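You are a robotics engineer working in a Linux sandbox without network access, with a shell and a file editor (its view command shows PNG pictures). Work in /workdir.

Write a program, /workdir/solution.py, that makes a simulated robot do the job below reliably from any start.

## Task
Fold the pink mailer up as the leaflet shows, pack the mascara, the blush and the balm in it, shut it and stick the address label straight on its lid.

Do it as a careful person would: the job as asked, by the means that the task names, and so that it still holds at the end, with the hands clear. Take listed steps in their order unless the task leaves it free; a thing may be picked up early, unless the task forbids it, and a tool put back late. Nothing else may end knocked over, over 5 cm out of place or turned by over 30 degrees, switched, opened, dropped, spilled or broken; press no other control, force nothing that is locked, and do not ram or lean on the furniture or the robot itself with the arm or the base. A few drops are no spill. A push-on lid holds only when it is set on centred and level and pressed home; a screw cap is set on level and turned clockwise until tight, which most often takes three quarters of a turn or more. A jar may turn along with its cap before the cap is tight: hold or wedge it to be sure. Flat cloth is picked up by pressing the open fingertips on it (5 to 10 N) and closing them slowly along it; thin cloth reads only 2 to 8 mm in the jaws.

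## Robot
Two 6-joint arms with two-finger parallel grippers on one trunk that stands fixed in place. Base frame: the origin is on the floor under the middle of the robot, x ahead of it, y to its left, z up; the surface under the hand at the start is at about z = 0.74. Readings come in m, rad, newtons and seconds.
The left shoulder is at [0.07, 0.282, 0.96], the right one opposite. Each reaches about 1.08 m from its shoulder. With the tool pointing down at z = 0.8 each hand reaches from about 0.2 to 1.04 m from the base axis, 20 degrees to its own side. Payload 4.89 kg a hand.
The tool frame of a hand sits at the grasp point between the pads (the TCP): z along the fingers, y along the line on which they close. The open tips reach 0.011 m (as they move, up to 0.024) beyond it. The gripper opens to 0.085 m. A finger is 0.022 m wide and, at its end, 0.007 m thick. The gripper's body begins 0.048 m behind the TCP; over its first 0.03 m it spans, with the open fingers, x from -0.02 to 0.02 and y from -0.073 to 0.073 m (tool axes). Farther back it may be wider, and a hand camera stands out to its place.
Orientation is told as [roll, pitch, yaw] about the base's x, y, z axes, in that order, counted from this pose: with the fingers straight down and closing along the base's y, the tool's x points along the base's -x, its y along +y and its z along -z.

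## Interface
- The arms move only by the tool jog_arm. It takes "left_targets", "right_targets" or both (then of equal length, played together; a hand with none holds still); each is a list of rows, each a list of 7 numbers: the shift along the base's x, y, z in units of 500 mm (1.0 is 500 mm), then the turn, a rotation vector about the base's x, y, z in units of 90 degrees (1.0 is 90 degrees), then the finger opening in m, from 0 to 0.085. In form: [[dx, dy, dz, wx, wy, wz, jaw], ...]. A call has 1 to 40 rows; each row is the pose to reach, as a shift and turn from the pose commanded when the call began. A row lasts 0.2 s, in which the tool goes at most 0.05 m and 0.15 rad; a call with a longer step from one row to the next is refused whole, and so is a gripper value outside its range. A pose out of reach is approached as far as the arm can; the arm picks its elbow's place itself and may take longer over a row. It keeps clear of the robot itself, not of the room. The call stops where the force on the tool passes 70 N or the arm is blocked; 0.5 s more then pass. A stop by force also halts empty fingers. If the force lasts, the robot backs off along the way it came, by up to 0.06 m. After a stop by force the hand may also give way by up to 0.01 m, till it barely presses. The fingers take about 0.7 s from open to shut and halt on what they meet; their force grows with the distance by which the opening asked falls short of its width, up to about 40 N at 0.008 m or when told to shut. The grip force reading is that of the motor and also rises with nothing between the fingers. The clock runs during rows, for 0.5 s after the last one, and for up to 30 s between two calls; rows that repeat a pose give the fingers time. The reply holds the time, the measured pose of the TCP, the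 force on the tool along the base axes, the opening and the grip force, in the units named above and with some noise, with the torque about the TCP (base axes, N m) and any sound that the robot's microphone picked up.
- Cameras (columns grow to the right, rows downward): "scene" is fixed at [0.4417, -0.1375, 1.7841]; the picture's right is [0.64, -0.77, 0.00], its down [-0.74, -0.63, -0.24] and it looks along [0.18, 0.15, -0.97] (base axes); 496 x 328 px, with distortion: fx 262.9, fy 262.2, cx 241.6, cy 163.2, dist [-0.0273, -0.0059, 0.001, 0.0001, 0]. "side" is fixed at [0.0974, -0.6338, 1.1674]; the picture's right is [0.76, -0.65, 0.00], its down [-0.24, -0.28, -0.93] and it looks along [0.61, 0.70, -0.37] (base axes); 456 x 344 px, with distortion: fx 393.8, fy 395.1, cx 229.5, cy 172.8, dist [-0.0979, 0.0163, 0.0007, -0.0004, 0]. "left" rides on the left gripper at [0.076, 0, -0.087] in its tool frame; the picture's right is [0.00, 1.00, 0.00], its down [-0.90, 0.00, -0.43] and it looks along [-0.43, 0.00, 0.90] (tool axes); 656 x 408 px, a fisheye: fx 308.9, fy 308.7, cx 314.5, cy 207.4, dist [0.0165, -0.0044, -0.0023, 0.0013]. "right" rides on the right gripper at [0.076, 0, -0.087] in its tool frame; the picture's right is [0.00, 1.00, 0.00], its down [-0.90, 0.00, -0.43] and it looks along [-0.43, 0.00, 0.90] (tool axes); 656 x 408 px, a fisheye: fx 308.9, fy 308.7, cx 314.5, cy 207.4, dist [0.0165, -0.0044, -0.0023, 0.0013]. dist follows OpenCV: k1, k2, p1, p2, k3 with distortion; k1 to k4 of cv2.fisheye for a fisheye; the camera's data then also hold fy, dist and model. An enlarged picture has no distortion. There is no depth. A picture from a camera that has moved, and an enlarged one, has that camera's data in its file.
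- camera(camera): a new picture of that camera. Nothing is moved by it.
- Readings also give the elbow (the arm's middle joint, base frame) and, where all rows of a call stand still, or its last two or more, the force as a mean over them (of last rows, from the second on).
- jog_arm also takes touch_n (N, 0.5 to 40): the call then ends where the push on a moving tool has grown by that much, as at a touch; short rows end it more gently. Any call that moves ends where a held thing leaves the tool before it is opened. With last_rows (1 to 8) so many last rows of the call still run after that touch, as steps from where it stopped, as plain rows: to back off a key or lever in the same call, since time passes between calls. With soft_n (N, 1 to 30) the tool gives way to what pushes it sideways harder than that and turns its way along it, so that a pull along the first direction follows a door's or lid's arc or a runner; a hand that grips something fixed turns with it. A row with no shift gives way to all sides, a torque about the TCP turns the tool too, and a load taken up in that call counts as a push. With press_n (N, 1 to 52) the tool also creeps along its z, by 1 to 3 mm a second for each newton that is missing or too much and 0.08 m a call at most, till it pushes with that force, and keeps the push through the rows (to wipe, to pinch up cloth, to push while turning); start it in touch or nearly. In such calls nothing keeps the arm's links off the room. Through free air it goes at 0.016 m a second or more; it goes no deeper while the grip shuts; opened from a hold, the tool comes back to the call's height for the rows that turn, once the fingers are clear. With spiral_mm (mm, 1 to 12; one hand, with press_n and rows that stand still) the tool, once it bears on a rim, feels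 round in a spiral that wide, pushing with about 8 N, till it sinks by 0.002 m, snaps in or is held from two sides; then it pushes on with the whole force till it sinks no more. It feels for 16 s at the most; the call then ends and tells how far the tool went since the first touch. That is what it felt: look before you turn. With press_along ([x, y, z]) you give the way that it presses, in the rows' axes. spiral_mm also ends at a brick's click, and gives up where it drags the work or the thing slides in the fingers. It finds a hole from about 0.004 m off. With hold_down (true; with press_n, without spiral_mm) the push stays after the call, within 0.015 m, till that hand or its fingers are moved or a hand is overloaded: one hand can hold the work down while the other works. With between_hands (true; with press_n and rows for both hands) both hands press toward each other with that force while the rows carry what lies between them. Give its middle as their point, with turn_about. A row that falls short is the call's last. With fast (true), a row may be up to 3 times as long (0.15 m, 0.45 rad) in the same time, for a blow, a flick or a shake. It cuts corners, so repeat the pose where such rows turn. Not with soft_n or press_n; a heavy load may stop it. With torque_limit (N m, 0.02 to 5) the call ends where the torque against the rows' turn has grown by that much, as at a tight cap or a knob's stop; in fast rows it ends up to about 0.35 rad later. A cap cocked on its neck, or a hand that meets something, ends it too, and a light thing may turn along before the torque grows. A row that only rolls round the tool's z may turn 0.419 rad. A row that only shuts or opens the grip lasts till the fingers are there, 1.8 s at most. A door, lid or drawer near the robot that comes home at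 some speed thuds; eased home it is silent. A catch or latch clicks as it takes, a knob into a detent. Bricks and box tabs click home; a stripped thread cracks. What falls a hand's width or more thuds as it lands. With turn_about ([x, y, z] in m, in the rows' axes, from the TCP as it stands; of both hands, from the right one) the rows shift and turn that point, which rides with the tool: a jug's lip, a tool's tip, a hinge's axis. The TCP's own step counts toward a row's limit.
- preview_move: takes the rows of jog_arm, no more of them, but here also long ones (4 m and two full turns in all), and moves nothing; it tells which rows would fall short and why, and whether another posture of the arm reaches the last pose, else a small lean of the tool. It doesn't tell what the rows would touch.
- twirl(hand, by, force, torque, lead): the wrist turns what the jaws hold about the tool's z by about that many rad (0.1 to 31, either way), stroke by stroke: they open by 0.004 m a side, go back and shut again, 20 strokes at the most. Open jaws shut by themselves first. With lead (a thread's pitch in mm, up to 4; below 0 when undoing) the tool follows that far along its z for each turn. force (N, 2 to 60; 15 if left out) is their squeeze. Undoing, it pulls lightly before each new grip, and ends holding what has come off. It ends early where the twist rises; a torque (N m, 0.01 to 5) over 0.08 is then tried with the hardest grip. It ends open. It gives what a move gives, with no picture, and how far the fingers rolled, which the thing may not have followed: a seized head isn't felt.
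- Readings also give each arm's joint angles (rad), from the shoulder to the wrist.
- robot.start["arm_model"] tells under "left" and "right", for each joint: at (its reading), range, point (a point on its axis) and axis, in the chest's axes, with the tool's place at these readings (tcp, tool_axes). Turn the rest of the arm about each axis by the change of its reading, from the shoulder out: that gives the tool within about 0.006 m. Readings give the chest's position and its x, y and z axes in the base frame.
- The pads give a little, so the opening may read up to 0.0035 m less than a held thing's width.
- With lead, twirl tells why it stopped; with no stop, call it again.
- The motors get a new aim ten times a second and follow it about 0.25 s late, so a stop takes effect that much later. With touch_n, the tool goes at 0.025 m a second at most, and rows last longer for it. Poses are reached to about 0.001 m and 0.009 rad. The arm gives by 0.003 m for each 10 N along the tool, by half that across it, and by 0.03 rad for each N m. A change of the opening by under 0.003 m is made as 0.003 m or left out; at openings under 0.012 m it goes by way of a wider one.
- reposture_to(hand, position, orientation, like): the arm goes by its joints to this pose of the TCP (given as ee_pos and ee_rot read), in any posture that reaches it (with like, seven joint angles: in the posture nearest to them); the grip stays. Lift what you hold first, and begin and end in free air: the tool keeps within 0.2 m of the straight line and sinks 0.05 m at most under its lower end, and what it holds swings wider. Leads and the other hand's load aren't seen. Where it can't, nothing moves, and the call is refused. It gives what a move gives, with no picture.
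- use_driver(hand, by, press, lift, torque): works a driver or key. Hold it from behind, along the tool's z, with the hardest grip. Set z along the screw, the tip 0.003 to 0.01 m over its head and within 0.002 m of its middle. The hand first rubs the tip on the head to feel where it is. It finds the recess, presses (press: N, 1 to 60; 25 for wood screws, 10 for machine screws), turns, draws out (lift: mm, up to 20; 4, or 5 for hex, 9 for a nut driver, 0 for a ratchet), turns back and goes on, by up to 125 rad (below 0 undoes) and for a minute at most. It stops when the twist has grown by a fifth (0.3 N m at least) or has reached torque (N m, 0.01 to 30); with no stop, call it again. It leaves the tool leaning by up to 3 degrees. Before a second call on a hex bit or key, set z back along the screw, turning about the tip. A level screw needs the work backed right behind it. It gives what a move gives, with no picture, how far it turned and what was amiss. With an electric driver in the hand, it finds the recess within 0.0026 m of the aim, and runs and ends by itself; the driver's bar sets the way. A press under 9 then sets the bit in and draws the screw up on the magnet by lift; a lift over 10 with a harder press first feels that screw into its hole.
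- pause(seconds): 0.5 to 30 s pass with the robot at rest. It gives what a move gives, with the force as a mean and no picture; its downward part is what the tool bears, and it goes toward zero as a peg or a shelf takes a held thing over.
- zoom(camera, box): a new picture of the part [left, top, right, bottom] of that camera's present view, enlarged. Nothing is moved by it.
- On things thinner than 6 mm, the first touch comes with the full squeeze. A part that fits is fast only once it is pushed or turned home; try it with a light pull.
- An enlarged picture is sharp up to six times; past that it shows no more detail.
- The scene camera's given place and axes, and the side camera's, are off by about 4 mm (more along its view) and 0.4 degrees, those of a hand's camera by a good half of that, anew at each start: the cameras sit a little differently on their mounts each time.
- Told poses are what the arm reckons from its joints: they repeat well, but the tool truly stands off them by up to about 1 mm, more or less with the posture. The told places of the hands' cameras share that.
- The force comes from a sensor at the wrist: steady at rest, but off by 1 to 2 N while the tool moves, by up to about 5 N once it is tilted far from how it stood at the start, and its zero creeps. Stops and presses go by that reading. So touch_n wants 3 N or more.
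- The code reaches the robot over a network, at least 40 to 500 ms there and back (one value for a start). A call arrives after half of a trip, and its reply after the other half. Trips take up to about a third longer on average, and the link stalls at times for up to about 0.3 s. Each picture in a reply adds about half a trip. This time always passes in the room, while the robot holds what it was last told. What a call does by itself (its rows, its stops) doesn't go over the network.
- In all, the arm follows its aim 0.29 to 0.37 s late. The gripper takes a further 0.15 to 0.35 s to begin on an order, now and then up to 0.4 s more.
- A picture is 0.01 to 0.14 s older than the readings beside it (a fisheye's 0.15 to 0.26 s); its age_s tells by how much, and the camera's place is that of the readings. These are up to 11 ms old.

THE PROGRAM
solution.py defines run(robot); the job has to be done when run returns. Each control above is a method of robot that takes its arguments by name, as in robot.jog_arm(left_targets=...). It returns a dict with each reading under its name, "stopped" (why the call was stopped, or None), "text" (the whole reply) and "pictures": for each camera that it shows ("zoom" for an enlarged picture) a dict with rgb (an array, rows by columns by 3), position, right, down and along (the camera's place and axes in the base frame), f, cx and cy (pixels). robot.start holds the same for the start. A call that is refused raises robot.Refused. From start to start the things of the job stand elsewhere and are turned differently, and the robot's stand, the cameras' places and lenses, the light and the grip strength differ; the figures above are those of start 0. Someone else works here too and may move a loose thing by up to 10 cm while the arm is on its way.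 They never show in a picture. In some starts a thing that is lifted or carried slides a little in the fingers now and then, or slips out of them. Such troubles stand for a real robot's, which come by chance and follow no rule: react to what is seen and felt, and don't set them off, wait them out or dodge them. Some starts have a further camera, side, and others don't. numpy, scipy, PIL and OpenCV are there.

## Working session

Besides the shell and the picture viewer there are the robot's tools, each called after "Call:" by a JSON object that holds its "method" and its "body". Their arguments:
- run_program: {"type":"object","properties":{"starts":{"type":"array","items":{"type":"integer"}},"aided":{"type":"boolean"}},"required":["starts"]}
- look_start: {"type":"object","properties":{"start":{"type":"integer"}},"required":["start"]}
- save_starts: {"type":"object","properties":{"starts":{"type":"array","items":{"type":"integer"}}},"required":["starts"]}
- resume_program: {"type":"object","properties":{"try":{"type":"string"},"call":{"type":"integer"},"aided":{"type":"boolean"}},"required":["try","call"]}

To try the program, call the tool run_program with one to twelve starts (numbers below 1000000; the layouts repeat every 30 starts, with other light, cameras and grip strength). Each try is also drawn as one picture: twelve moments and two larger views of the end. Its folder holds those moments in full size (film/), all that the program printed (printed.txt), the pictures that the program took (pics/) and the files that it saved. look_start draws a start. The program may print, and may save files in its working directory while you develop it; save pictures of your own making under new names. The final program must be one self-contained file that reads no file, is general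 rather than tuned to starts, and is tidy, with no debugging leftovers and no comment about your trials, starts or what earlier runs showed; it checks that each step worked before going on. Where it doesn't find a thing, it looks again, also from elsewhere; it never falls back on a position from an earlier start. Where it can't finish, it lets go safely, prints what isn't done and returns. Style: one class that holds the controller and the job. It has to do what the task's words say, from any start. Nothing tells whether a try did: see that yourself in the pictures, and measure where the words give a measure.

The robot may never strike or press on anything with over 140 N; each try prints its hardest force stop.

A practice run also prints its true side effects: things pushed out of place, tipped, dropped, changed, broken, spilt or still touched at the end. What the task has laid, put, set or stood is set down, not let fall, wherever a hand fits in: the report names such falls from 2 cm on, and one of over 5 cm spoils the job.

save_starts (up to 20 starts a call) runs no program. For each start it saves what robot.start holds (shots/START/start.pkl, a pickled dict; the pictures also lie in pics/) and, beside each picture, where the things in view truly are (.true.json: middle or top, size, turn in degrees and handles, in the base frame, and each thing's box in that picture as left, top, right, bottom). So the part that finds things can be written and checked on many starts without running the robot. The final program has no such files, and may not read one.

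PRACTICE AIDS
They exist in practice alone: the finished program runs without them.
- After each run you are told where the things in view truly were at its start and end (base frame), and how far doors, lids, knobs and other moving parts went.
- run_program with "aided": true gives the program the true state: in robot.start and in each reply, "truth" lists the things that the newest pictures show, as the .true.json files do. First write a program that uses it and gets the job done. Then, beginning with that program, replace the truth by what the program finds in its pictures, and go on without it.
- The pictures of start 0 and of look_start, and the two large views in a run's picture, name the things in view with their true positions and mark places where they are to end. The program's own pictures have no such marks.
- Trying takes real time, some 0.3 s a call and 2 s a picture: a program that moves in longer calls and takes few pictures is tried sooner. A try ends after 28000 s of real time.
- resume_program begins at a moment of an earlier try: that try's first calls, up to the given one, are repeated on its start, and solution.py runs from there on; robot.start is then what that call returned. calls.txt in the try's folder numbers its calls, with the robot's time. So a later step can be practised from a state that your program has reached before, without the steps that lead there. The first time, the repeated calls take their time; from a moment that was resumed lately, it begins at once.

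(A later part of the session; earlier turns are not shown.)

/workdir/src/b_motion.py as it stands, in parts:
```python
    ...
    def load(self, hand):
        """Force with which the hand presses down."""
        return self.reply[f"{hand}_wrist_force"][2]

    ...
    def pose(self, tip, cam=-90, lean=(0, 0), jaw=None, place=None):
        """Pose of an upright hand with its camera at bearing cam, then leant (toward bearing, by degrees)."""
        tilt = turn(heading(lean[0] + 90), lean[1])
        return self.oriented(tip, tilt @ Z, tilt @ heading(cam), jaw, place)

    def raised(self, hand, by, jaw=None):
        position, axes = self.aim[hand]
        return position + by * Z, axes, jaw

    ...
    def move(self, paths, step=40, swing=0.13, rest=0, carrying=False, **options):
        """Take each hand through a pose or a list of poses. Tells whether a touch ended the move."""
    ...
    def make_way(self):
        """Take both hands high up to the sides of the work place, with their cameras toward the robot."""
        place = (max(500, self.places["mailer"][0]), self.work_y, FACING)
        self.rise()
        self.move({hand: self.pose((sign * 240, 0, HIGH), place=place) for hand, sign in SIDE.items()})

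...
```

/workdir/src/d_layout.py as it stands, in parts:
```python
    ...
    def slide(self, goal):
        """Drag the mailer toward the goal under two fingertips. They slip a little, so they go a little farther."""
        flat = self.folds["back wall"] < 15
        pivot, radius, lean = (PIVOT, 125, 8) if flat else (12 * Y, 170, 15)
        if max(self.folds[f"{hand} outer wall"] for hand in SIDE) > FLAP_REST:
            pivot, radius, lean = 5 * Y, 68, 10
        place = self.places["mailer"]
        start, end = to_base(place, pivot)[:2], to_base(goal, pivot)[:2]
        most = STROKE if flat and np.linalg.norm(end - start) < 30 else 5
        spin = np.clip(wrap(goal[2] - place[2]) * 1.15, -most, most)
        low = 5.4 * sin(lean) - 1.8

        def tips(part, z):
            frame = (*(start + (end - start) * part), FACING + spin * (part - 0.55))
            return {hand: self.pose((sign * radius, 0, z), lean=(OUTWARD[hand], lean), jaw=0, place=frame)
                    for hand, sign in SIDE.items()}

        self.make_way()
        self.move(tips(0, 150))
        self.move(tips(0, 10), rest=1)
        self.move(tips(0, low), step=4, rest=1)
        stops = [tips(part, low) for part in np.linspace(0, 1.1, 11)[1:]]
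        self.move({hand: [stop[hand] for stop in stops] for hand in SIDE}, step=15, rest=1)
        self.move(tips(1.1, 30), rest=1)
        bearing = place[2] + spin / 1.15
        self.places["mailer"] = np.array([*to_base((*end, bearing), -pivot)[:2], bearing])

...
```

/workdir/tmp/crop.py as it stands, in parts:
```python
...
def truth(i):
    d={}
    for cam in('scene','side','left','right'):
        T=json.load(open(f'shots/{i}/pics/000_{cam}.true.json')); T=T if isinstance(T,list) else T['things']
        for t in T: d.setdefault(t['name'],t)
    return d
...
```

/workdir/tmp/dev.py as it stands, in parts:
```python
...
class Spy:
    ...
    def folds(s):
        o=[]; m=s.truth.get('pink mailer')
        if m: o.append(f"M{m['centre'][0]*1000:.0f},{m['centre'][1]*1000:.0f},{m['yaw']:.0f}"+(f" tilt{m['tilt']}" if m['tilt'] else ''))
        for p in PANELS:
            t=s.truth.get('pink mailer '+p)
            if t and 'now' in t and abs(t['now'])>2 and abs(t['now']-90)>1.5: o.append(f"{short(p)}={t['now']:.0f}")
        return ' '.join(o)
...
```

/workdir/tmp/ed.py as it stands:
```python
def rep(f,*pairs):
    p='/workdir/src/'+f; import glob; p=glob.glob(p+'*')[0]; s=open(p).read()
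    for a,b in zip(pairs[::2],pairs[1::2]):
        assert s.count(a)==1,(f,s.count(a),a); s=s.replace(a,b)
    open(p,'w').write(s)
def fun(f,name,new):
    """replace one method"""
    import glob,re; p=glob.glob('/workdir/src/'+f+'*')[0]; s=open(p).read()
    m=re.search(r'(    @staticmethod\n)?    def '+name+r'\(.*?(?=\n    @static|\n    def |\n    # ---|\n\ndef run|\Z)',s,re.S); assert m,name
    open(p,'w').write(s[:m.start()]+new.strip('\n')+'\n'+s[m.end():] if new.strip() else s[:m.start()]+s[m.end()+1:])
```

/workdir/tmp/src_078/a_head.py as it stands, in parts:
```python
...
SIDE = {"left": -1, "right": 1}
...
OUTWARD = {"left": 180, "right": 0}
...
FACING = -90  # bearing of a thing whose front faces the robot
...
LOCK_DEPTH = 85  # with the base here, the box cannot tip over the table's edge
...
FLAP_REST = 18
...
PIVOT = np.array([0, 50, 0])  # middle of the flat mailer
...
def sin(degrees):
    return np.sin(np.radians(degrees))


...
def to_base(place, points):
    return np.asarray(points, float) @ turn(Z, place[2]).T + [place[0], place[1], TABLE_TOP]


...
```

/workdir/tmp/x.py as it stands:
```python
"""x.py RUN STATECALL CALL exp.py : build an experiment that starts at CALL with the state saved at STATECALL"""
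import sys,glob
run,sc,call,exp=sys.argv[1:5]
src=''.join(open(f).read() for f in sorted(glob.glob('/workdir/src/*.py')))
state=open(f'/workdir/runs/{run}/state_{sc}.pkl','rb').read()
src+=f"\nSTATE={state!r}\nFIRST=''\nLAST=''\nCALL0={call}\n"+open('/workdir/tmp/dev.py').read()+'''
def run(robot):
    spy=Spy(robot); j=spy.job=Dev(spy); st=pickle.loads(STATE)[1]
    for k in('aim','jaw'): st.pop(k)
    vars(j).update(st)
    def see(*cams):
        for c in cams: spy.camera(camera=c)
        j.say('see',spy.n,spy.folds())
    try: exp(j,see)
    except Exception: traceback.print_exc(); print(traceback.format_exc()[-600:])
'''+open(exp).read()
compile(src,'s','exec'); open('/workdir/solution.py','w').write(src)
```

```bash
cd /workdir && grep -ho "passed its limit at [0-9]* N" -r runs/*/log.txt runs/*/printed.txt | sort | uniq -c; grep -B3 "STOP.*limit" runs/073_start9/log.txt runs/063_start3/log.txt | cut -c1-250; cat > tmp/exp.py <<'EOF'
def exp(j,see):
    place=j.places['mailer']; goal=np.array([j.table_edge+LOCK_DEPTH,j.work_y,FACING])
    pivot,radius,lean=5*Y,68,10
    start,end=to_base(place,pivot)[:2],to_base(goal,pivot)[:2]
    low=5.4*sin(lean)-1.8
    def tips(part,z):
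        frame=(*(start+(end-start)*part),FACING)
        return {hand:j.pose((sign*radius,0,z),lean=(OUTWARD[hand],lean),jaw=0,place=frame) for hand,sign in SIDE.items()}
    j.make_way(); j.move(tips(0,150)); j.move(tips(0,10),rest=1); j.move(tips(0,low),step=4,rest=1)
    a,b=0,1.1
    for k in range(14):
        stops=[tips(p,low) for p in np.linspace(a,b,11)[1:]]
        try:
            j.move({h:[s[h] for s in stops] for h in SIDE},step=15,rest=1)
        except RuntimeError:
            print(k,j.reply['text']); see('left','right','scene')
            j.move(tips(b,10)) if 0 else None
            j.move({h:(j.aim[h][0]*[1,1,0]+[0,0,tips(0,low)[h][0][2]],tips(0,low)[h][1],0) for h in SIDE},rest=3)
        a,b=b,a+0.15*(a==0)
EOF
python3 tmp/x.py 079_start19 154 154 tmp/exp.py
```

```text
     14 passed its limit at 70 N
      2 passed its limit at 95 N
runs/073_start9/log.txt-172 jog_arm t=373 slide:727<bring:744 L[-52,5,150] F[0,0,0] w0.0 g14 R[52,5,151] F[-1,-1,0] w0.0 g17 | M421,21,-91 LFear=73 LBear=72 LLwing=17 LOwall=40 RFear=71 RBear=71
runs/073_start9/log.txt-173 jog_arm t=375 slide:728<bring:744 L[-52,5,10] F[0,0,0] w0.0 g13 R[52,5,10] F[-1,-1,0] w0.0 g16 | M421,21,-91 Fwall=59 Bwall=56 LFear=73 LBear=72 LLwing=17 LOwall=40 RFear=71 RBear=71 ROwall=40
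runs/073_start9/log.txt-174 jog_arm t=376 slide:729<bring:744 L[-52,5,4] F[0,-2,13] w0.0 g13 R[52,5,3] F[1,-4,12] w0.0 g16 | M421,21,-91 Fwall=59 Bwall=56 LFear=73 LBear=72 LLwing=17 LOwall=40 RFear=71 RBear=71 ROwall=40
runs/073_start9/log.txt:175 jog_arm t=379 slide:731<bring:744 L[-51,68,5] F[1,0,3] w0.0 g13 R[53,69,4] F[-4,-2,6] w2.0 g0 STOP stopped in row 11 (right hand): the force on the tool passed its limit at 70 N (the readings are from after th | M488,19,-9
--
runs/063_start3/log.txt-188 jog_arm t=455 slide:708<bring:725 L[-52,4,150] F[1,0,1] w0.0 g32 R[52,5,150] F[1,-1,0] w0.0 g33 | M420,20,-90 Fwall=61 Bwall=56 LFear=73 LBear=72 LLwing=17 LOwall=40 RFear=71 RBear=71 ROwall=40
runs/063_start3/log.txt-189 jog_arm t=457 slide:709<bring:725 L[-52,4,10] F[1,0,2] w0.0 g31 R[53,4,10] F[1,-1,1] w0.0 g34 | M420,20,-90 Fwall=61 Bwall=56 LFear=73 LBear=72 LLwing=17 LOwall=40 RFear=71 RBear=71 ROwall=40
runs/063_start3/log.txt-190 jog_arm t=458 slide:710<bring:725 L[-52,4,3] F[1,-3,13] w0.0 g32 R[53,5,3] F[2,-3,13] w0.0 g33 | M420,20,-90 Fwall=61 Bwall=56 LFear=73 LBear=72 LLwing=17 LOwall=40 RFear=71 RBear=71 ROwall=40
runs/063_start3/log.txt:191 jog_arm t=460 slide:712<bring:725 L[-52,5,4] F[5,-2,7] w1.5 g0 R[52,5,4] F[0,-2,4] w0.0 g33 STOP stopped in row 2 (left hand): the force on the tool passed its limit at 70 N (the readings are from after the  | M422,20,-89 
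```

Call:
{"method": "resume_program", "body": {"try": "079_start19", "call": 154, "aided": true}}

```text
start 19: the program ran to its end; ended at 467 s after 46 calls; force stops 7, the hardest at 70 N; side effects: gv box is still touched; gv box right front ear is still touched; gv box left front ear is still touched; picture: runs/080_start19/film.png
truly, at the start (base frame, m): pink mailer middle [0.576, 0.08, 0.741], turned -110.0 degrees; mascara middle [0.752, 0.288, 0.749], turned -107.0 degrees; pink mailer inside top [0.58, 0.078, 0.743], turned -110.0 degrees; blush middle [0.836, 0.269, 0.748], turned -91.0 degrees; balm middle [0.534, -0.28, 0.748], turned 15.0 degrees; address label middle [0.686, -0.251, 0.815], turned -110.0 degrees; pink mailer left inner wall middle [0.648, 0.271, 0.741], turned to 0.0 degrees (shut 90.0, open 0.0); pink mailer right inner wall middle [0.505, -0.112, 0.741], turned to 0.0 degrees (shut 90.0, open 0.0); pink mailer left wall top middle [0.636, 0.239, 0.741], turned to 0.0 degrees (shut 90.0, open 0.0); pink mailer right wall top middle [0.517, -0.08, 0.741], turned to 0.0 degrees (shut 90.0, open 0.0); pink mailer left front ear middle [0.535, 0.231, 0.741], turned to -0.0 degrees (shut 90.0, open 0.0); pink mailer right outer wall middle [0.529, -0.047, 0.741], turned to 0.0 degrees (shut 90.0, open 0.0); pink mailer right back ear middle [0.618, -0.072, 0.741], turned to 0.0 degrees (shut 90.0, open 0.0); pink mailer left outer wall middle [0.624, 0.206, 0.741], turned to 0.0 degrees (shut 90.0, open 0.0); label feeder middle [0.719, -0.263, 0.777], turned -110.0 degrees; pink mailer right front ear middle [0.446, -0.008, 0.741], turned to -0.0 degrees (shut 90.0, open 0.0)
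truly, at the end (base frame, m): pink mailer middle [0.534, 0.072, 0.741], turned -91.0 degrees; mascara middle [0.73, 0.36, 0.749], turned -107.0 degrees; pink mailer inside top [0.538, 0.072, 0.743], turned -91.0 degrees; blush middle [0.85, 0.41, 0.748], turned -91.0 degrees; balm middle [0.534, -0.28, 0.748], turned 15.0 degrees; address label middle [0.686, -0.251, 0.815], turned -110.0 degrees; pink mailer left front ear middle [0.474, 0.194, 0.777], turned to 41.1 degrees (shut 90.0, open 0.0); pink mailer right front ear middle [0.474, -0.043, 0.779], turned to 54.5 degrees (shut 90.0, open 0.0); pink mailer left outer wall middle [0.536, 0.204, 0.756], turned to 26.9 degrees (shut 90.0, open 0.0); pink mailer front wall middle [0.456, 0.074, 0.768], turned to 58.3 degrees (shut 90.0, open 0.0); pink mailer right outer wall middle [0.532, -0.056, 0.761], turned to 37.0 degrees (shut 90.0, open 0.0); pink mailer left wall top middle [0.536, 0.235, 0.772], turned to 0.7 degrees (shut 90.0, open 0.0); pink mailer right wall top middle [0.531, -0.084, 0.782], turned to 0.7 degrees (shut 90.0, open 0.0); pink mailer left back ear middle [0.592, 0.18, 0.781], turned to 71.7 degrees (shut 90.0, open 0.0); pink mailer right back ear middle [0.589, -0.038, 0.781], turned to 69.9 degrees (shut 90.0, open 0.0); pink mailer left inner wall middle [0.537, 0.265, 0.788], turned to 0.8 degrees (shut 90.0, open 0.0)
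truly, parts that move: pink mailer left inner wall turns from 90 (shut) to 0 (open) degrees: 0 at the start, 0 to 1.4 on the way, 0.8 at the end; pink mailer right inner wall turns from 90 (shut) to 0 (open) degrees: 0 at the start, 0 to 1.4 on the way, 1.4 at the end; pink mailer left wall top turns from 90 (shut) to 0 (open) degrees: 0 at the start, 0 to 1.3 on the way, 0.7 at the end; pink mailer right wall top turns from 90 (shut) to 0 (open) degrees: 0 at the start, 0 to 1.3 on the way, 0.7 at the end; pink mailer left front ear turns from 90 (shut) to 0 (open) degrees: -0 at the start, -0.7 to 140.8 on the way, 41.1 at the end; pink mailer right outer wall turns from 90 (shut) to 0 (open) degrees: 0 at the start, 0 to 40.6 on the way, 37 at the end; pink mailer right back ear turns from 90 (shut) to 0 (open) degrees: 0 at the start, -0.8 to 134.6 on the way, 69.9 at the end; pink mailer left outer wall turns from 90 (shut) to 0 (open) degrees: 0 at the start, 0 to 40.3 on the way, 26.9 at the end
ints allow a turn about the tool's z of: [3.142, -2.793]
right joints allow a turn about the tool's z of: [2.443, -3.491]
chest position: [0.0, -0.0, 0.96]
chest axes: [[1.0, 0.0, 0.0001], [0.0, 1.0, 0.0], [-0.0001, 0.0, 1.0]]
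stops so far: 5, the hardest at 70 N
stopped in row 14 (left hand): the force on the tool passed its limit at 70 N (the readings are from after the stop); the commanded pose is now the measured one
8 t: 444.8
left_ee_pos: [0.5206, 0.1524, 0.7674]
left_ee_rot: [-0.171, 0.0, 0.003]
left_wrist_force: [-0.4, 0.0, 4.8]
left_ft_torque: [0.11, -0.01, 0.02]
left_gripper_width: 0.0
left_grasp_force: 0.0
left_joint angles: [0.192, 0.473, 0.0, 2.128, 2.632, 1.403, 0.199]
left_elbow: [0.2479, 0.376, 1.339]
right_ee_pos: [0.5202, 0.0071, 0.7676]
right_ee_rot: [0.173, 0.005, 0.0]
right_wrist_force: [-1.3, 0.0, 2.3]
right_ft_torque: [-0.12, 0.06, 0.03]
right_gripper_width: 0.0
right_grasp_force: 0.1
right_joint angles: [0.471, 0.614, 0.0, 1.864, 2.553, 1.414, 0.478]
right_elbow: [0.275, -0.302, 1.307]
left joints allow a turn about the tool's z of: [3.142, -2.793]
right joints allow a turn about the tool's z of: [2.443, -3.491]
chest position: [0.0001, -0.0, 0.96]
chest axes: [[1.0, -0.0001, 0.0], [0.0001, 1.0, 0.0], [0.0, 0.0, 1.0]]
stops so far: 6, the hardest at 70 N
stopped in row 8 (right hand): the force on the tool passed its limit at 70 N (the readings are from after the stop); the commanded pose is now the measured one
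10 t: 454.1
left_ee_pos: [0.5251, 0.1524, 0.7676]
left_ee_rot: [-0.168, 0.005, 0.001]
left_wrist_force: [0.9, -0.2, 2.0]
left_ft_torque: [0.08, 0.0, -0.01]
left_gripper_width: 0.0
left_grasp_force: 0.1
left_joint angles: [0.192, 0.478, 0.0, 2.112, 2.618, 1.405, 0.197]
left_elbow: [0.2509, 0.3759, 1.337]
right_ee_pos: [0.5258, 0.0068, 0.7676]
right_ee_rot: [0.173, 0.009, 0.0]
right_wrist_force: [0.0, 0.9, 0.7]
right_ft_torque: [-0.19, 0.07, 0.02]
right_gripper_width: 0.0
right_grasp_force: 0.1
right_joint angles: [0.466, 0.621, 0.0, 1.848, 2.539, 1.414, 0.471]
right_elbow: [0.2781, -0.3028, 1.3059]
left joints allow a turn about the tool's z of: [3.142, -2.793]
right joints allow a turn about the tool's z of: [2.443, -3.491]
chest position: [0.0001, -0.0, 0.96]
chest axes: [[1.0, 0.0, -0.0001], [0.0, 1.0, 0.0], [0.0001, 0.0, 1.0]]
stops so far: 7, the hardest at 70 N
stopped in row 9 (right hand): the force on the tool passed its limit at 70 N (the readings are from after the stop); the commanded pose is now the measured one
```

```bash
cd /workdir && cut -c1-150 runs/080_start19/log.txt | grep jog | head -30; cat > tmp/exp.py <<'EOF'
def exp(j,see):
    def stroke(x,step,drag,press,lean=10,radius=68,cam=-90):
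        m=j.robot.truth['pink mailer']; place=np.array([m['centre'][0]*1000,m['centre'][1]*1000,m['yaw']])
        start,end=to_base(place,5*Y)[:2],to_base((x,j.work_y,FACING),5*Y)[:2]
        d=np.sign(end[0]-start[0])
        def tips(part,z):
            frame=(*(start+(end-start)*part),FACING); o={}
            for hand,sign in SIDE.items():
                v=np.array([sign*lean,d*drag]); o[hand]=j.pose((sign*radius,0,z),cam=cam,lean=(np.degrees(np.arctan2(v[1],v[0])),np.hypot(*v)),jaw=0,place=frame)
            return o
        low=5.4*sin(lean)+11*sin(drag)+press
        j.move(tips(0,14),rest=1); j.move(tips(0,low),step=4,rest=1); f=[round(j.load(h)) for h in SIDE]
        stops=[tips(p,low) for p in np.linspace(0,1.1,11)[1:]]
        try: j.move({h:[s[h] for s in stops] for h in SIDE},step=step,rest=1); ok=1
        except RuntimeError: ok=0
        j.move({h:j.raised(h,14,0) for h in SIDE},rest=2)
        m=j.robot.truth['pink mailer']
        return f"{'ok' if ok else 'STOP'} {f} {m['centre'][0]*1000-x:.0f}"
    j.make_way(); j.move({h:j.pose((s*68,5,150),lean=(OUTWARD[h],10),jaw=0) for h,s in SIDE.items()})
    for name,a in (('base',(15,0,-1.8)),('slow',(4,0,-1.8)),('drag10',(15,10,-1.8)),('light',(15,0,-0.3))):
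        print(name,'; '.join(stroke(j.table_edge+(85 if k%2==0 else 22),*a) for k in range(10)))
EOF
python3 tmp/x.py 079_start19 154 154 tmp/exp.py
```

```text
155 jog_arm t=397 make_way:286<exp:1383 L[-241,28,302] F[0,0,-1] w85.3 g0 R[239,33,303] F[-1,0,-1] w85.3 g0 | M469,79,-90 LBear=72 LLwing=17 RBear=71 
156 jog_arm t=400 exp:1383<<module>:75 L[-68,4,149] F[0,0,0] w0.0 g21 R[68,5,150] F[0,0,0] w0.0 g16 | M469,79,-90 LFear=74 LBear=72 LLwing=17 RFear=72
157 jog_arm t=402 exp:1383<<module>:75 L[-68,4,9] F[0,0,0] w0.0 g21 R[68,5,10] F[0,0,0] w0.0 g15 | M469,79,-90 Fwall=60 Bwall=57 LFear=74 LBear=72 LLw
158 jog_arm t=403 exp:1383<<module>:75 L[-68,4,3] F[-1,-2,14] w0.0 g21 R[67,5,3] F[1,-2,10] w0.0 g15 | M469,79,-90 Fwall=60 Bwall=57 LFear=74 LBear=72
159 jog_arm t=407 exp:1388<<module>:75 L[-69,77,3] F[-2,-6,14] w0.0 g21 R[67,78,3] F[1,-4,10] w0.0 g16 | M542,79,-91 Fwall=60 Bwall=57 LFear=73 LBear=
160 jog_arm t=408 exp:1388<<module>:75 L[-68,77,5] F[2,0,7] w7.3 g0 R[67,78,4] F[0,1,0] w0.0 g16 STOP stopped in row 2 (left hand): the force on the t
164 jog_arm t=411 exp:1392<<module>:75 L[-70,76,3] F[-3,-3,16] w0.0 g0 R[67,78,3] F[1,0,10] w0.0 g15 | M542,80,-91 Fwall=60 Bwall=57 LFear=73 LBear=72
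165 jog_arm t=415 exp:1388<<module>:75 L[-71,76,4] F[-1,-2,5] w0.0 g0 R[67,77,4] F[-1,0,2] w0.0 g16 STOP stopped in row 14 (left hand): the force on t
169 jog_arm t=418 exp:1392<<module>:75 L[-71,76,3] F[-2,-3,14] w0.0 g0 R[67,77,3] F[0,-2,10] w0.0 g15 | M547,78,-91 Fwall=60 Bwall=57 LFear=73 LBear=7
170 jog_arm t=422 exp:1388<<module>:75 L[-69,17,3] F[-2,4,12] w0.0 g0 R[68,18,3] F[1,4,9] w0.0 g15 | M492,77,-91 Fwall=60 Bwall=57 LFear=73 LBear=72 L
171 jog_arm t=424 exp:1388<<module>:75 L[-68,52,4] F[0,-1,5] w0.0 g0 R[68,53,4] F[-1,-3,6] w0.0 g0 STOP stopped in row 8 (right hand): the force on th
175 jog_arm t=427 exp:1392<<module>:75 L[-69,52,3] F[-2,-2,14] w0.0 g0 R[68,53,3] F[1,-1,10] w0.0 g0 | M531,75,-92 Fwall=60 Bwall=57 LFear=72 LBear=72
176 jog_arm t=429 exp:1388<<module>:75 L[-70,67,4] F[-1,-2,4] w0.0 g0 R[68,70,4] F[-1,0,1] w0.0 g0 STOP stopped in row 4 (left hand): the force on the
180 jog_arm t=432 exp:1392<<module>:75 L[-71,67,3] F[-2,-3,14] w0.0 g0 R[68,69,3] F[1,-2,10] w0.0 g0 | M547,76,-92 Fwall=60 Bwall=57 LFear=70 LBear=72
181 jog_arm t=436 exp:1388<<module>:75 L[-70,76,4] F[0,-1,4] w0.0 g0 R[67,76,4] F[0,0,2] w0.0 g0 STOP stopped in row 14 (left hand): the force on the 
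185 jog_arm t=439 exp:1392<<module>:75 L[-71,76,3] F[-2,-2,14] w0.0 g0 R[67,76,3] F[1,-2,10] w0.0 g0 | M561,75,-92 Fwall=60 Bwall=57 LFear=62 LBear=72
186 jog_arm t=442 exp:1388<<module>:75 L[-68,17,4] F[-2,5,12] w0.0 g0 R[69,18,4] F[1,3,10] w0.0 g0 | M510,74,-91 Fwall=60 Bwall=57 LFear=57 LBear=72 L
187 jog_arm t=445 exp:1388<<module>:75 L[-69,51,4] F[0,0,5] w0.0 g0 R[68,52,4] F[0,-1,2] w0.0 g0 STOP stopped in row 8 (right hand): the force on the 
191 jog_arm t=448 exp:1392<<module>:75 L[-69,51,3] F[-1,-1,13] w0.0 g0 R[68,52,3] F[1,-2,10] w0.0 g0 | M546,74,-91 Fwall=60 Bwall=57 LFear=55 LBear=72
192 jog_arm t=452 exp:1388<<module>:75 L[-69,17,4] F[-2,4,12] w0.0 g0 R[68,19,3] F[1,5,9] w0.0 g0 | M519,73,-91 Fwall=59 Bwall=57 LFear=50 LBear=72 LL
193 jog_arm t=454 exp:1388<<module>:75 L[-69,55,4] F[0,1,2] w0.0 g0 R[68,57,4] F[-1,0,1] w0.0 g0 STOP stopped in row 9 (right hand): the force on the 
197 jog_arm t=458 exp:1392<<module>:75 L[-70,55,3] F[0,-1,12] w0.0 g0 R[68,57,3] F[0,-5,11] w0.0 g0 | M561,73,-91 Fwall=59 Bwall=57 LFear=47 LBear=72 
198 jog_arm t=461 exp:1388<<module>:75 L[-69,17,3] F[0,4,12] w0.0 g0 R[68,19,3] F[1,3,9] w0.0 g0 | M527,73,-91 Fwall=59 Bwall=57 LFear=45 LBear=72 LLw
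199 jog_arm t=464 exp:1388<<module>:75 L[-70,77,3] F[-2,-6,14] w0.0 g0 R[67,79,3] F[2,-4,9] w0.0 g0 | M589,73,-91 Fwall=59 Bwall=57 LFear=44 LBear=72 
200 jog_arm t=467 exp:1388<<module>:75 L[-69,17,3] F[-2,5,13] w0.0 g0 R[68,19,3] F[1,3,9] w0.0 g0 | M534,72,-91 Fwall=58 Bwall=57 LFear=41 LBear=72 LL
```

Call:
{"method": "resume_program", "body": {"try": "079_start19", "call": 154, "aided": true}}

```text
start 19: the program ran to its end; ended at 743 s after 162 calls; force stops 5, the hardest at 70 N; side effects: none; picture: runs/081_start19/film.png
truly, at the start (base frame, m): pink mailer middle [0.576, 0.08, 0.741], turned -110.0 degrees; mascara middle [0.752, 0.288, 0.749], turned -107.0 degrees; pink mailer inside top [0.58, 0.078, 0.743], turned -110.0 degrees; blush middle [0.836, 0.269, 0.748], turned -91.0 degrees; balm middle [0.534, -0.28, 0.748], turned 15.0 degrees; address label middle [0.686, -0.251, 0.815], turned -110.0 degrees; pink mailer left inner wall middle [0.648, 0.271, 0.741], turned to 0.0 degrees (shut 90.0, open 0.0); pink mailer right inner wall middle [0.505, -0.112, 0.741], turned to 0.0 degrees (shut 90.0, open 0.0); pink mailer left wall top middle [0.636, 0.239, 0.741], turned to 0.0 degrees (shut 90.0, open 0.0); pink mailer right wall top middle [0.517, -0.08, 0.741], turned to 0.0 degrees (shut 90.0, open 0.0); pink mailer left front ear middle [0.535, 0.231, 0.741], turned to -0.0 degrees (shut 90.0, open 0.0); pink mailer right outer wall middle [0.529, -0.047, 0.741], turned to 0.0 degrees (shut 90.0, open 0.0); pink mailer right back ear middle [0.618, -0.072, 0.741], turned to 0.0 degrees (shut 90.0, open 0.0); pink mailer left outer wall middle [0.624, 0.206, 0.741], turned to 0.0 degrees (shut 90.0, open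 0.0); label feeder middle [0.719, -0.263, 0.777], turned -110.0 degrees; pink mailer right front ear middle [0.446, -0.008, 0.741], turned to -0.0 degrees (shut 90.0, open 0.0)
truly, at the end (base frame, m): pink mailer middle [0.472, 0.08, 0.741], turned -89.0 degrees; mascara middle [0.73, 0.36, 0.749], turned -107.0 degrees; pink mailer inside top [0.476, 0.08, 0.743], turned -89.0 degrees; blush middle [0.85, 0.41, 0.748], turned -91.0 degrees; balm middle [0.534, -0.28, 0.748], turned 15.0 degrees; address label middle [0.686, -0.251, 0.815], turned -110.0 degrees; pink mailer left outer wall middle [0.469, 0.208, 0.76], turned to 36.7 degrees (shut 90.0, open 0.0); pink mailer right outer wall middle [0.475, -0.049, 0.761], turned to 37.0 degrees (shut 90.0, open 0.0); pink mailer right front ear middle [0.421, -0.03, 0.781], turned to 70.8 degrees (shut 90.0, open 0.0); pink mailer left front ear middle [0.415, 0.187, 0.781], turned to 72.5 degrees (shut 90.0, open 0.0); pink mailer left back ear middle [0.526, 0.19, 0.781], turned to 70.3 degrees (shut 90.0, open 0.0); pink mailer right back ear middle [0.531, -0.028, 0.781], turned to 69.7 degrees (shut 90.0, open 0.0); pink mailer left wall top middle [0.468, 0.236, 0.781], turned to 0.7 degrees (shut 90.0, open 0.0); pink mailer right wall top middle [0.476, -0.077, 0.782], turned to 0.6 degrees (shut 90.0, open 0.0); pink mailer front wall middle [0.395, 0.078, 0.769], turned to 60.1 degrees (shut 90.0, open 0.0); pink mailer back wall middle [0.551, 0.082, 0.768], turned to 56.7 degrees (shut 90.0, open 0.0)
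truly, parts that move: pink mailer left inner wall turns from 90 (shut) to 0 (open) degrees: 0 at the start, 0 to 1.4 on the way, 1.4 at the end; pink mailer right inner wall turns from 90 (shut) to 0 (open) degrees: 0 at the start, 0 to 1.4 on the way, 1.4 at the end; pink mailer left wall top turns from 90 (shut) to 0 (open) degrees: 0 at the start, 0 to 1.3 on the way, 0.7 at the end; pink mailer right wall top turns from 90 (shut) to 0 (open) degrees: 0 at the start, 0 to 1.3 on the way, 0.6 at the end; pink mailer left front ear turns from 90 (shut) to 0 (open) degrees: -0 at the start, -0 to 73.6 on the way, 72.5 at the end; pink mailer right outer wall turns from 90 (shut) to 0 (open) degrees: 0 at the start, 0 to 40.6 on the way, 37 at the end; pink mailer right back ear turns from 90 (shut) to 0 (open) degrees: 0 at the start, 0 to 70.7 on the way, 69.7 at the end; pink mailer left outer wall turns from 90 (shut) to 0 (open) degrees: 0 at the start, 0 to 40.2 on the way, 36.7 at the end
base STOP [14, 10] -36; ok [14, 10] 0; ok [15, 12] 8; STOP [9, 10] 0; STOP [13, 10] -53; STOP [13, 10] 9; ok [12, 11] 6; ok [13, 11] -1; ok [13, 12] 8; ok [12, 11] -1
slow ok [13, 12] 8; ok [12, 11] -2; ok [13, 12] 10; ok [12, 11] -2; ok [13, 12] 9; ok [11, 11] -2; ok [13, 12] 8; STOP [12, 11] 0; ok [13, 12] 8; ok [12, 11] -2
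drag10 ok [12, 13] 8; ok [12, 9] -1; ok [13, 11] 7; ok [12, 9] -1; ok [13, 12] 7; ok [12, 9] -1; ok [13, 11] 8; ok [12, 10] 0; ok [14, 12] 7; ok [12, 9] 1
light ok [9, 9] 4; ok [9, 8] -1; ok [9, 8] 6; ok [8, 7] -1; ok [10, 9] 6; ok [9, 7] -1; ok [9, 9] 6; ok [8, 8] -1; ok [9, 8] 6; ok [8, 8] -1
```

```bash
cd /workdir && sed -i "s/for name,a in .*/for name,a in (('drag10',(15,10,-1.0)),('drag10',(15,10,-1.8)),('drag10 heavy',(15,10,-3)),('drag10 slow',(9,10,-1.8))):/; s/range(10))/range(14))/" tmp/exp.py && python3 tmp/x.py 079_start2 186 186 tmp/exp.py
```

```text
(no output)
```

Call:
{"method": "resume_program", "body": {"try": "079_start2", "call": 186, "aided": true}}

```text
start 2: the program ran to its end; ended at 939 s after 226 calls; force stops 3, the hardest at 70 N; side effects: none; picture: runs/082_start2/film.png
truly, at the start (base frame, m): pink mailer middle [0.604, 0.098, 0.741], turned 149.0 degrees; mascara middle [0.673, 0.441, 0.749], turned 66.0 degrees; pink mailer inside top [0.602, 0.095, 0.743], turned 149.0 degrees; blush middle [0.529, 0.327, 0.748], turned -167.0 degrees; balm middle [0.536, -0.313, 0.748], turned 31.0 degrees; address label middle [0.728, -0.235, 0.815], turned -77.0 degrees; pink mailer left lid wing middle [0.607, -0.12, 0.741], turned to 0.0 degrees (shut 90.0, open 0.0); pink mailer lid middle [0.509, -0.059, 0.741], turned to -0.0 degrees (shut 90.0, open 0.0); pink mailer tuck flap middle [0.463, -0.135, 0.741], turned to -0.0 degrees (shut 90.0, open 0.0); pink mailer left back ear middle [0.666, -0.046, 0.741], turned to 0.0 degrees (shut 90.0, open 0.0); pink mailer back wall middle [0.556, 0.019, 0.741], turned to -0.0 degrees (shut 90.0, open 0.0); pink mailer right lid wing middle [0.409, -0.001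, 0.741], turned to 0.0 degrees (shut 90.0, open 0.0); pink mailer right front ear middle [0.542, 0.243, 0.741], turned to -0.0 degrees (shut 90.0, open 0.0); label feeder middle [0.762, -0.227, 0.777], turned -77.0 degrees; pink mailer left outer wall middle [0.719, 0.029, 0.741], turned to 0.0 degrees (shut 90.0, open 0.0); pink mailer right back ear middle [0.447, 0.086, 0.741], turned to 0.0 degrees (shut 90.0, open 0.0)
truly, at the end (base frame, m): pink mailer middle [0.421, 0.058, 0.741], turned -75.0 degrees; mascara middle [0.673, 0.441, 0.749], turned 66.0 degrees; pink mailer inside top [0.425, 0.059, 0.743], turned -75.0 degrees; blush middle [0.529, 0.38, 0.748], turned -168.0 degrees; balm middle [0.536, -0.313, 0.748], turned 31.0 degrees; address label middle [0.728, -0.235, 0.815], turned -77.0 degrees; pink mailer right front ear middle [0.395, -0.067, 0.779], turned to 57.4 degrees (shut 90.0, open 0.0); pink mailer left outer wall middle [0.388, 0.183, 0.76], turned to 36.1 degrees (shut 90.0, open 0.0); pink mailer left back ear middle [0.449, 0.185, 0.779], turned to 56.9 degrees (shut 90.0, open 0.0); pink mailer right outer wall middle [0.454, -0.066, 0.76], turned to 36.6 degrees (shut 90.0, open 0.0); pink mailer left front ear middle [0.34, 0.149, 0.781], turned to 72.3 degrees (shut 90.0, open 0.0); pink mailer left wall top middle [0.381, 0.21, 0.781], turned to 0.6 degrees (shut 90.0, open 0.0); pink mailer front wall middle [0.346, 0.039, 0.768], turned to 58.7 degrees (shut 90.0, open 0.0); pink mailer right back ear middle [0.504, -0.033, 0.781], turned to 70.1 degrees (shut 90.0, open 0.0); pink mailer right wall top middle [0.461, -0.093, 0.781], turned to 0.5 degrees (shut 90.0, open 0.0); pink mailer back wall middle [0.497, 0.079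, 0.768], turned to 56.5 degrees (shut 90.0, open 0.0)
truly, parts that move: pink mailer left lid wing turns from 90 (shut) to 0 (open) degrees: 0 at the start, 0 to 36.8 on the way, 16.8 at the end; pink mailer lid turns from 90 (shut) to 0 (open) degrees: -0 at the start, -0 to 9.7 on the way, 0 at the end; pink mailer tuck flap turns from 90 (shut) to 0 (open) degrees: -0 at the start, -0 to 1.6 on the way, 1.3 at the end; pink mailer left back ear turns from 90 (shut) to 0 (open) degrees: 0 at the start, -0.9 to 139.4 on the way, 56.9 at the end; pink mailer back wall turns from 90 (shut) to 0 (open) degrees: -0 at the start, -0.4 to 81.7 on the way, 56.5 at the end; pink mailer right lid wing turns from 90 (shut) to 0 (open) degrees: 0 at the start, 0 to 0.2 on the way, 0.2 at the end; pink mailer right front ear turns from 90 (shut) to 0 (open) degrees: -0 at the start, -1.1 to 138.6 on the way, 57.4 at the end; pink mailer left outer wall turns from 90 (shut) to 0 (open) degrees: 0 at the start, 0 to 40 on the way, 36.1 at the end
drag10 ok [10, 5] 9; ok [8, 5] -0; ok [10, 5] 8; ok [9, 6] 1; ok [11, 4] 7; ok [8, 6] 1; ok [10, 5] 8; ok [7, 5] 1; ok [9, 4] 6; ok [8, 5] -0; ok [10, 5] 8; ok [9, 5] 1; ok [9, 5] 8; ok [8, 6] -0
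drag10 ok [12, 7] 8; ok [12, 6] -0; ok [11, 6] 8; ok [10, 6] -1; ok [13, 7] 8; ok [10, 8] -1; ok [12, 7] 8; ok [11, 7] 1; ok [12, 7] 7; ok [9, 7] -0; ok [12, 6] 8; ok [9, 6] 1; ok [12, 7] 7; ok [10, 7] -0
drag10 heavy ok [15, 10] 8; ok [13, 10] -1; STOP [15, 10] 9; ok [13, 12] -1; ok [16, 11] 9; ok [13, 12] -0; ok [15, 11] 8; ok [13, 10] -1; ok [17, 12] 8; STOP [13, 11] 71; STOP [13, 10] 5; ok [13, 11] -0; ok [16, 11] 8; ok [14, 10] -0
drag10 slow ok [11, 8] 8; ok [11, 9] -0; ok [13, 8] 7; ok [8, 6] -0; ok [11, 6] 7; ok [8, 7] 1; ok [9, 6] 7; ok [8, 7] 1; ok [11, 8] 8; ok [8, 7] 1; ok [10, 6] 8; ok [8, 7] -0; ok [12, 7] 8; ok [8, 7] -0
```

```bash
cd /workdir && cat > tmp/e1.py <<'EOF'
exec(open('/workdir/tmp/ed.py').read())
rep('d',
'''        flat = self.folds["back wall"] < 15
        pivot, radius, lean = (PIVOT, 125, 8) if flat else (12 * Y, 170, 15)
        if max(self.folds[f"{hand} outer wall"] for hand in SIDE) > FLAP_REST:
            pivot, radius, lean = 5 * Y, 68, 10
        place = self.places["mailer"]
''','''        place, flat = self.places["mailer"], self.folds["back wall"] < 15
        pivot, radius, lean = (PIVOT, 125, 8) if flat else (12 * Y, 170, 15)
        trail, sink = 0, 1.8
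        if max(self.folds[f"{hand} outer wall"] for hand in SIDE) > FLAP_REST:
            # Only the base is left to press on; there the fingertips judder unless they trail and press lightly.
            pivot, radius, lean = 5 * Y, 68, 10
            trail, sink = 10 * np.sign(goal[0] - place[0]), 0.8
''',
'''        low = 5.4 * sin(lean) - 1.8
''','''        low = 5.4 * sin(lean) + 11 * sin(abs(trail)) - sink
        leans = {hand: (np.degrees(np.arctan2(trail, sign * lean)), np.hypot(trail, lean))
                 for hand, sign in SIDE.items()}
''',
'''lean=(OUTWARD[hand], lean), jaw=0, place=frame)''','''lean=leans[hand], jaw=0, place=frame)''',
'''        self.move(tips(0, 10), rest=1)
''','''        self.move(tips(0, low + 10), rest=1)
''')
EOF
python3 tmp/e1.py
awk '/STEP pack the blush/{c++} c>=1&&c<=2' runs/079_start9/log.txt | head -42 | cut -c1-200;  awk '/STEP pack the mascara/{c++} c>=1&&c<=2' runs/079_start25/log.txt | head -50 | cut -c1-200
```

```text
## STEP pack the blush call 241
242 jog_arm t=544 make_way:286<locate:572 L[-240,-1,303] F[0,-1,0] w85.3 g0 R[240,2,303] F[0,0,0] w84.7 g0 | M639,19,-90 lid=-24 Tflap=66 LLwing=16 LWtop=88
243 jog_arm t=548 locate:573<locate:1332 L[-383,-27,105] F[0,0,0] w85.3 g0 | M639,19,-90 lid=-24 Tflap=66 LLwing=16 LWtop=88
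## spot blush [ 640.  376. -140.] 0.9
## measure blush [ 3.1 -1.7  1.4] 0.98
## locate blush [ 643.1  374.3 -138.6] err 0.1,0.3,-0.6
## fits blush True 195
245 jog_arm t=550 grasp:733<pack:1090 L[-354,2,27] F[0,0,0] w60.3 g0 | M639,19,-90 lid=-24 Tflap=66 LLwing=16 LWtop=88
246 jog_arm t=551 grasp:734<pack:1090 L[-355,2,7] F[0,0,0] w60.3 g0 | M639,19,-90 lid=-24 Tflap=66 LLwing=16 LWtop=88
247 jog_arm t=552 grasp:737<pack:1090 L[-354,2,7] F[0,0,0] w41.2 g0 | M639,19,-90 lid=-24 Tflap=66 LLwing=16 LWtop=88
248 jog_arm t=554 grasp:737<pack:1090 L[-355,2,6] F[0,-1,0] w14.5 g0 | M639,19,-90 lid=-24 Tflap=66 LLwing=16 LWtop=88
249 jog_arm t=556 grip:260<back_off:295 L[-355,2,7] F[0,-1,0] w28.4 g0 | M639,19,-90 lid=-24 Tflap=66 LLwing=16 LWtop=88
250 jog_arm t=558 back_off:296 L[-354,2,78] F[0,0,0] w28.4 g0 | M639,19,-90 lid=-24 Tflap=66 LLwing=16 LWtop=88
251 jog_arm t=559 rise:280<back_off:300 L[-354,2,267] F[0,-1,0] w28.4 g0 | M639,19,-90 lid=-24 Tflap=66 LLwing=16 LWtop=88
252 jog_arm t=561 make_way:286<back_off:303 L[-240,-2,291] F[0,-1,0] w28.4 g0 R[240,2,303] F[0,0,0] w84.7 g0 | M639,19,-90 lid=-24 Tflap=66 LLwing=16 LWtop=88
253 jog_arm t=565 view_mailer:511<look:529 L[-115,49,290] F[0,-1,0] w85.3 g0 R[115,51,290] F[0,0,0] w84.7 g0 | M639,19,-90 lid=-24 Tflap=66 LLwing=16 LWtop=88
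## look share 0.95 at [639.0, 19.7, -90.3] err -0.0,0.7,-0.3 Fwall 89/90 Bwall 90/90 lid -24/-24 Tflap 66/66 LLwing 16/16
## STEP pack the blush call 255
256 jog_arm t=569 make_way:286<locate:572 L[-241,-1,303] F[0,-1,-1] w85.3 g0 R[240,2,302] F[0,1,0] w84.7 g0 | M639,19,-90 lid=-24 Tflap=66 LLwing=16 LWtop=88
257 jog_arm t=572 locate:573<locate:1332 L[-384,-24,106] F[0,0,0] w85.3 g0 | M639,19,-90 lid=-24 Tflap=66 LLwing=16 LWtop=88
## spot blush [ 648.  284. -140.] 0.88
## measure blush [ 5.2 -5.4  1.8] 0.96
259 jog_arm t=574 rise:280<make_way:285 L[-384,-25,279] F[0,0,0] w85.3 g0 | M639,19,-90 lid=-24 Tflap=66 LLwing=16 LWtop=88
260 jog_arm t=576 make_way:286<locate:572 L[-240,-2,303] F[0,0,0] w85.3 g0 R[240,2,302] F[0,0,1] w84.7 g0 | M639,19,-90 lid=-24 Tflap=66 LLwing=16 LWtop=88
261 jog_arm t=579 locate:573<locate:1332 L[-289,-14,105] F[0,-1,0] w85.3 g0 | M639,19,-90 lid=-24 Tflap=66 LLwing=16 LWtop=88
## spot blush [ 652.  280. -140.] 0.89
## measure blush [ 1.7 -1.3  2. ] 0.98
## locate blush [ 653.7  278.7 -138. ] err 0.7,-0.3,0.0
## fits blush True 349
263 jog_arm t=581 grasp:733<pack:1090 L[-259,13,27] F[0,0,0] w60.3 g0 | M639,19,-90 lid=-24 Tflap=66 LLwing=16 LWtop=88
264 jog_arm t=583 grasp:734<pack:1090 L[-259,13,7] F[0,0,0] w60.3 g0 | M639,19,-90 lid=-24 Tflap=66 LLwing=16 LWtop=88
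265 jog_arm t=584 grasp:737<pack:1090 L[-259,13,7] F[0,-1,0] w44.1 g6 | M639,19,-90 lid=-24 Tflap=66 LLwing=16 LWtop=88
## spot blush [ 652.  280. -140.] 0.87
## measure blush [ 1.8 -0.7  2.1] 0.85
267 jog_arm t=589 pack:1097 L[-4,8,41] F[0,0,0] w44.1 g5 | M639,19,-90 lid=-24 Tflap=66 LLwing=16 LWtop=88
268 jog_arm t=591 set_down:750<pack:1099 L[-4,8,11] F[0,0,0] w44.1 g6 | M639,19,-90 lid=-24 Tflap=66 LLwing=16 LWtop=88
269 jog_arm t=593 grip:260<set_down:751 L[-4,8,12] F[0,0,0] w49.3 g0 | M639,19,-90 lid=-24 Tflap=66 LLwing=16 LWtop=88
270 jog_arm t=596 pack:1101 L[-190,-40,150] F[0,-1,0] w49.3 g0 | M639,19,-90 lid=-24 Tflap=66 LLwing=16 LWtop=88
271 jog_arm t=597 rise:280<view_mailer:510 L[-189,-40,269] F[0,0,0] w49.3 g0 | M639,19,-90 lid=-24 Tflap=66 LLwing=16 LWtop=88
272 jog_arm t=601 view_mailer:511<look:529 L[-115,50,291] F[0,-1,0] w85.3 g0 R[115,51,290] F[-1,0,0] w84.7 g0 | M639,19,-90 lid=-24 Tflap=66 LLwing=16 LWtop=88
## look share 0.95 at [639.2, 19.5, -90.3] err 0.2,0.5,-0.3 Fwall 89/90 Bwall 90/90 lid -24/-24 Tflap 66/66 LLwing 16/16
## STEP pack the mascara call 274
## STEP pack the mascara call 260
261 jog_arm t=592 make_way:286<locate:572 L[-241,-1,303] F[-1,0,1] w84.8 g0 R[238,1,303] F[0,0,0] w84.8 g0 | M639,19,-90 lid=-24 Tflap=66 LLwing=17 LWtop=87 LIwall=92
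262 jog_arm t=596 locate:573<locate:1332 L[-381,117,105] F[-1,0,1] w84.8 g0 | M639,19,-90 lid=-24 Tflap=66 LLwing=17 LWtop=87 LIwall=92
## spot mascara [ 764.  364. -180.] 0.75
## measure mascara [-0.9 -2.4  5.2] 0.94
## locate mascara [ 763.1  361.6 -174.8] err 0.1,0.6,-0.8
## fits mascara True 0
264 jog_arm t=598 grasp:733<pack:1090 L[-343,123,27] F[0,-1,1] w48.0 g0 | M639,19,-90 lid=-24 Tflap=66 LLwing=17 LWtop=87 LIwall=92
265 jog_arm t=599 grasp:734<pack:1090 L[-343,123,7] F[0,0,1] w48.0 g0 | M639,19,-90 lid=-24 Tflap=66 LLwing=17 LWtop=87 LIwall=92
266 jog_arm t=602 grasp:737<pack:1090 L[-343,123,7] F[-1,0,1] w31.6 g12 | M639,19,-90 lid=-24 Tflap=66 LLwing=17 LWtop=87 LIwall=92
## spot mascara [ 764.  364. -180.] 0.66
## measure mascara [-0.6 -2.7  5.2] 0.83
268 jog_arm t=606 pack:1097 L[-207,1,60] F[0,-1,1] w29.3 g0 STOP stopped in row 19 (left hand): the held thing left the tool; the commanded pose is now the measured one | M639,19,-90 lid=-24 Tflap=66 
269 jog_arm t=608 grip:260<back_off:295 L[-206,1,62] F[0,0,1] w43.3 g0 | M639,19,-90 lid=-24 Tflap=66 LLwing=17 LWtop=87 LIwall=92
270 jog_arm t=610 back_off:296 L[-206,1,132] F[1,0,1] w43.3 g0 | M639,19,-90 lid=-24 Tflap=66 LLwing=17 LWtop=87 LIwall=92
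271 jog_arm t=611 rise:280<back_off:300 L[-206,1,269] F[0,0,1] w43.3 g0 | M639,19,-90 lid=-24 Tflap=66 LLwing=17 LWtop=87 LIwall=92
272 jog_arm t=612 make_way:286<back_off:303 L[-241,-1,292] F[0,-1,0] w43.3 g0 R[238,1,303] F[0,0,0] w84.8 g0 | M639,19,-90 lid=-24 Tflap=66 LLwing=17 LWtop=87 LIwall=92
273 jog_arm t=616 view_mailer:511<look:529 L[-116,49,290] F[-1,-1,1] w85.3 g0 R[114,50,290] F[0,-1,0] w84.8 g0 | M639,19,-90 lid=-24 Tflap=66 LLwing=17 LWtop=87 LIwall=92
## look share 0.99 at [638.9, 18.9, -90.1] err -0.1,-0.1,-0.1 Fwall 89/89 Bwall 90/90 lid -25/-24 Tflap 67/66 LLwing 16/17 LOwall 89/90
## STEP pack the mascara call 275
276 jog_arm t=620 make_way:286<locate:572 L[-241,-1,303] F[0,-1,0] w85.3 g0 R[238,0,303] F[-1,-1,0] w84.8 g0 | M639,19,-90 lid=-24 Tflap=66 LLwing=17 LWtop=87 LIwall=92
277 jog_arm t=624 locate:573<locate:1332 L[-383,120,105] F[0,0,1] w85.3 g0 | M639,19,-90 lid=-24 Tflap=66 LLwing=17 LWtop=87 LIwall=92
## spot mascara [708. 256. -80.] 0.65
## measure mascara [-2.7 -7.9 -9.3] 0.78
279 jog_arm t=626 rise:280<make_way:285 L[-383,119,279] F[1,0,1] w85.3 g0 | M639,19,-90 lid=-24 Tflap=66 LLwing=17 LWtop=87 LIwall=92
280 jog_arm t=629 make_way:286<locate:572 L[-241,-1,303] F[0,0,1] w85.3 g0 R[238,0,303] F[0,-1,0] w84.8 g0 | M639,19,-90 lid=-24 Tflap=66 LLwing=17 LWtop=87 LIwall=92
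281 jog_arm t=632 locate:573<locate:1332 L[-229,26,105] F[-1,-1,1] w85.3 g0 | M639,19,-90 lid=-24 Tflap=66 LLwing=17 LWtop=87 LIwall=92
## spot mascara [704. 252. -90.] 0.8
## measure mascara [ 2.2 -3.5  0.4] 0.82
## locate mascara [706.2 248.5 -89.6] err 0.2,0.5,0.4
## fits mascara True 0
283 jog_arm t=634 grasp:733<pack:1090 L[-230,66,27] F[0,0,1] w48.0 g0 | M639,19,-90 lid=-24 Tflap=66 LLwing=17 LWtop=87 LIwall=92
284 jog_arm t=635 grasp:734<pack:1090 L[-230,66,7] F[-1,0,0] w48.0 g0 | M639,19,-90 lid=-24 Tflap=66 LLwing=17 LWtop=87 LIwall=92
285 jog_arm t=637 grasp:737<pack:1090 L[-230,66,7] F[0,-1,0] w31.6 g12 | M639,19,-90 lid=-24 Tflap=66 LLwing=17 LWtop=87 LIwall=92
## spot mascara [704. 248. -90.] 0.78
## measure mascara [2.4 1.4 0.2] 0.88
287 jog_arm t=640 pack:1097 L[-55,3,40] F[0,0,1] w31.6 g11 | M639,19,-90 lid=-24 Tflap=66 LLwing=17 LWtop=87 LIwall=92
288 jog_arm t=642 set_down:750<pack:1099 L[-55,4,13] F[0,-1,1] w31.6 g11 | M640,18,-90 lid=-24 Tflap=66 LLwing=17 LWtop=87 LIwall=92
289 jog_arm t=644 grip:260<set_down:751 L[-55,4,14] F[0,-1,1] w36.8 g0 | M640,18,-90 lid=-24 Tflap=66 LLwing=17 LWtop=87 LIwall=92
290 jog_arm t=646 pack:1101 L[-190,-41,149] F[1,0,2] w36.8 g0 | M640,18,-90 lid=-24 Tflap=66 LLwing=17 LWtop=87 LIwall=92
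291 jog_arm t=648 rise:280<view_mailer:510 L[-190,-40,268] F[0,-1,1] w36.8 g0 | M640,18,-90 lid=-24 Tflap=66 LLwing=17 LWtop=87 LIwall=92
292 jog_arm t=651 view_mailer:511<look:529 L[-115,50,290] F[0,0,1] w84.8 g0 R[114,50,290] F[0,0,0] w84.8 g0 | M640,18,-90 lid=-24 Tflap=66 LLwing=17 LWtop=87 LIwall=92
## look share 0.98 at [639.0, 17.9, -90.1] err -1.0,-0.1,-0.1 Fwall 89/89 Bwall 90/90 lid -25/-24 Tflap 67/66 LLwing 16/17 LOwall 89/90
## STEP pack the balm call 294
295 jog_arm t=655 make_way:286<locate:572 L[-243,-1,303] F[0,0,2] w84.8 g0 R[237,1,303] F[0,-1,0] w84.8 g0 | M640,18,-90 lid=-24 Tflap=66 LLwing=17 LWtop=87 LIwall=92
296 jog_arm t=658 locate:573<locate:1332 R[361,-166,105] F[1,-1,0] w84.8 g0 | M640,18,-90 lid=-24 Tflap=66 LLwing=17 LWtop=87 LIwall=92
## spot balm [ 508. -348.  -90.] 0.89
## measure balm [ 3.7  0.6 -0.1] 0.75
## locate balm [ 511.7 -347.4  -90.1] err -1.3,1.6,-21.1
## fits balm True 0
```

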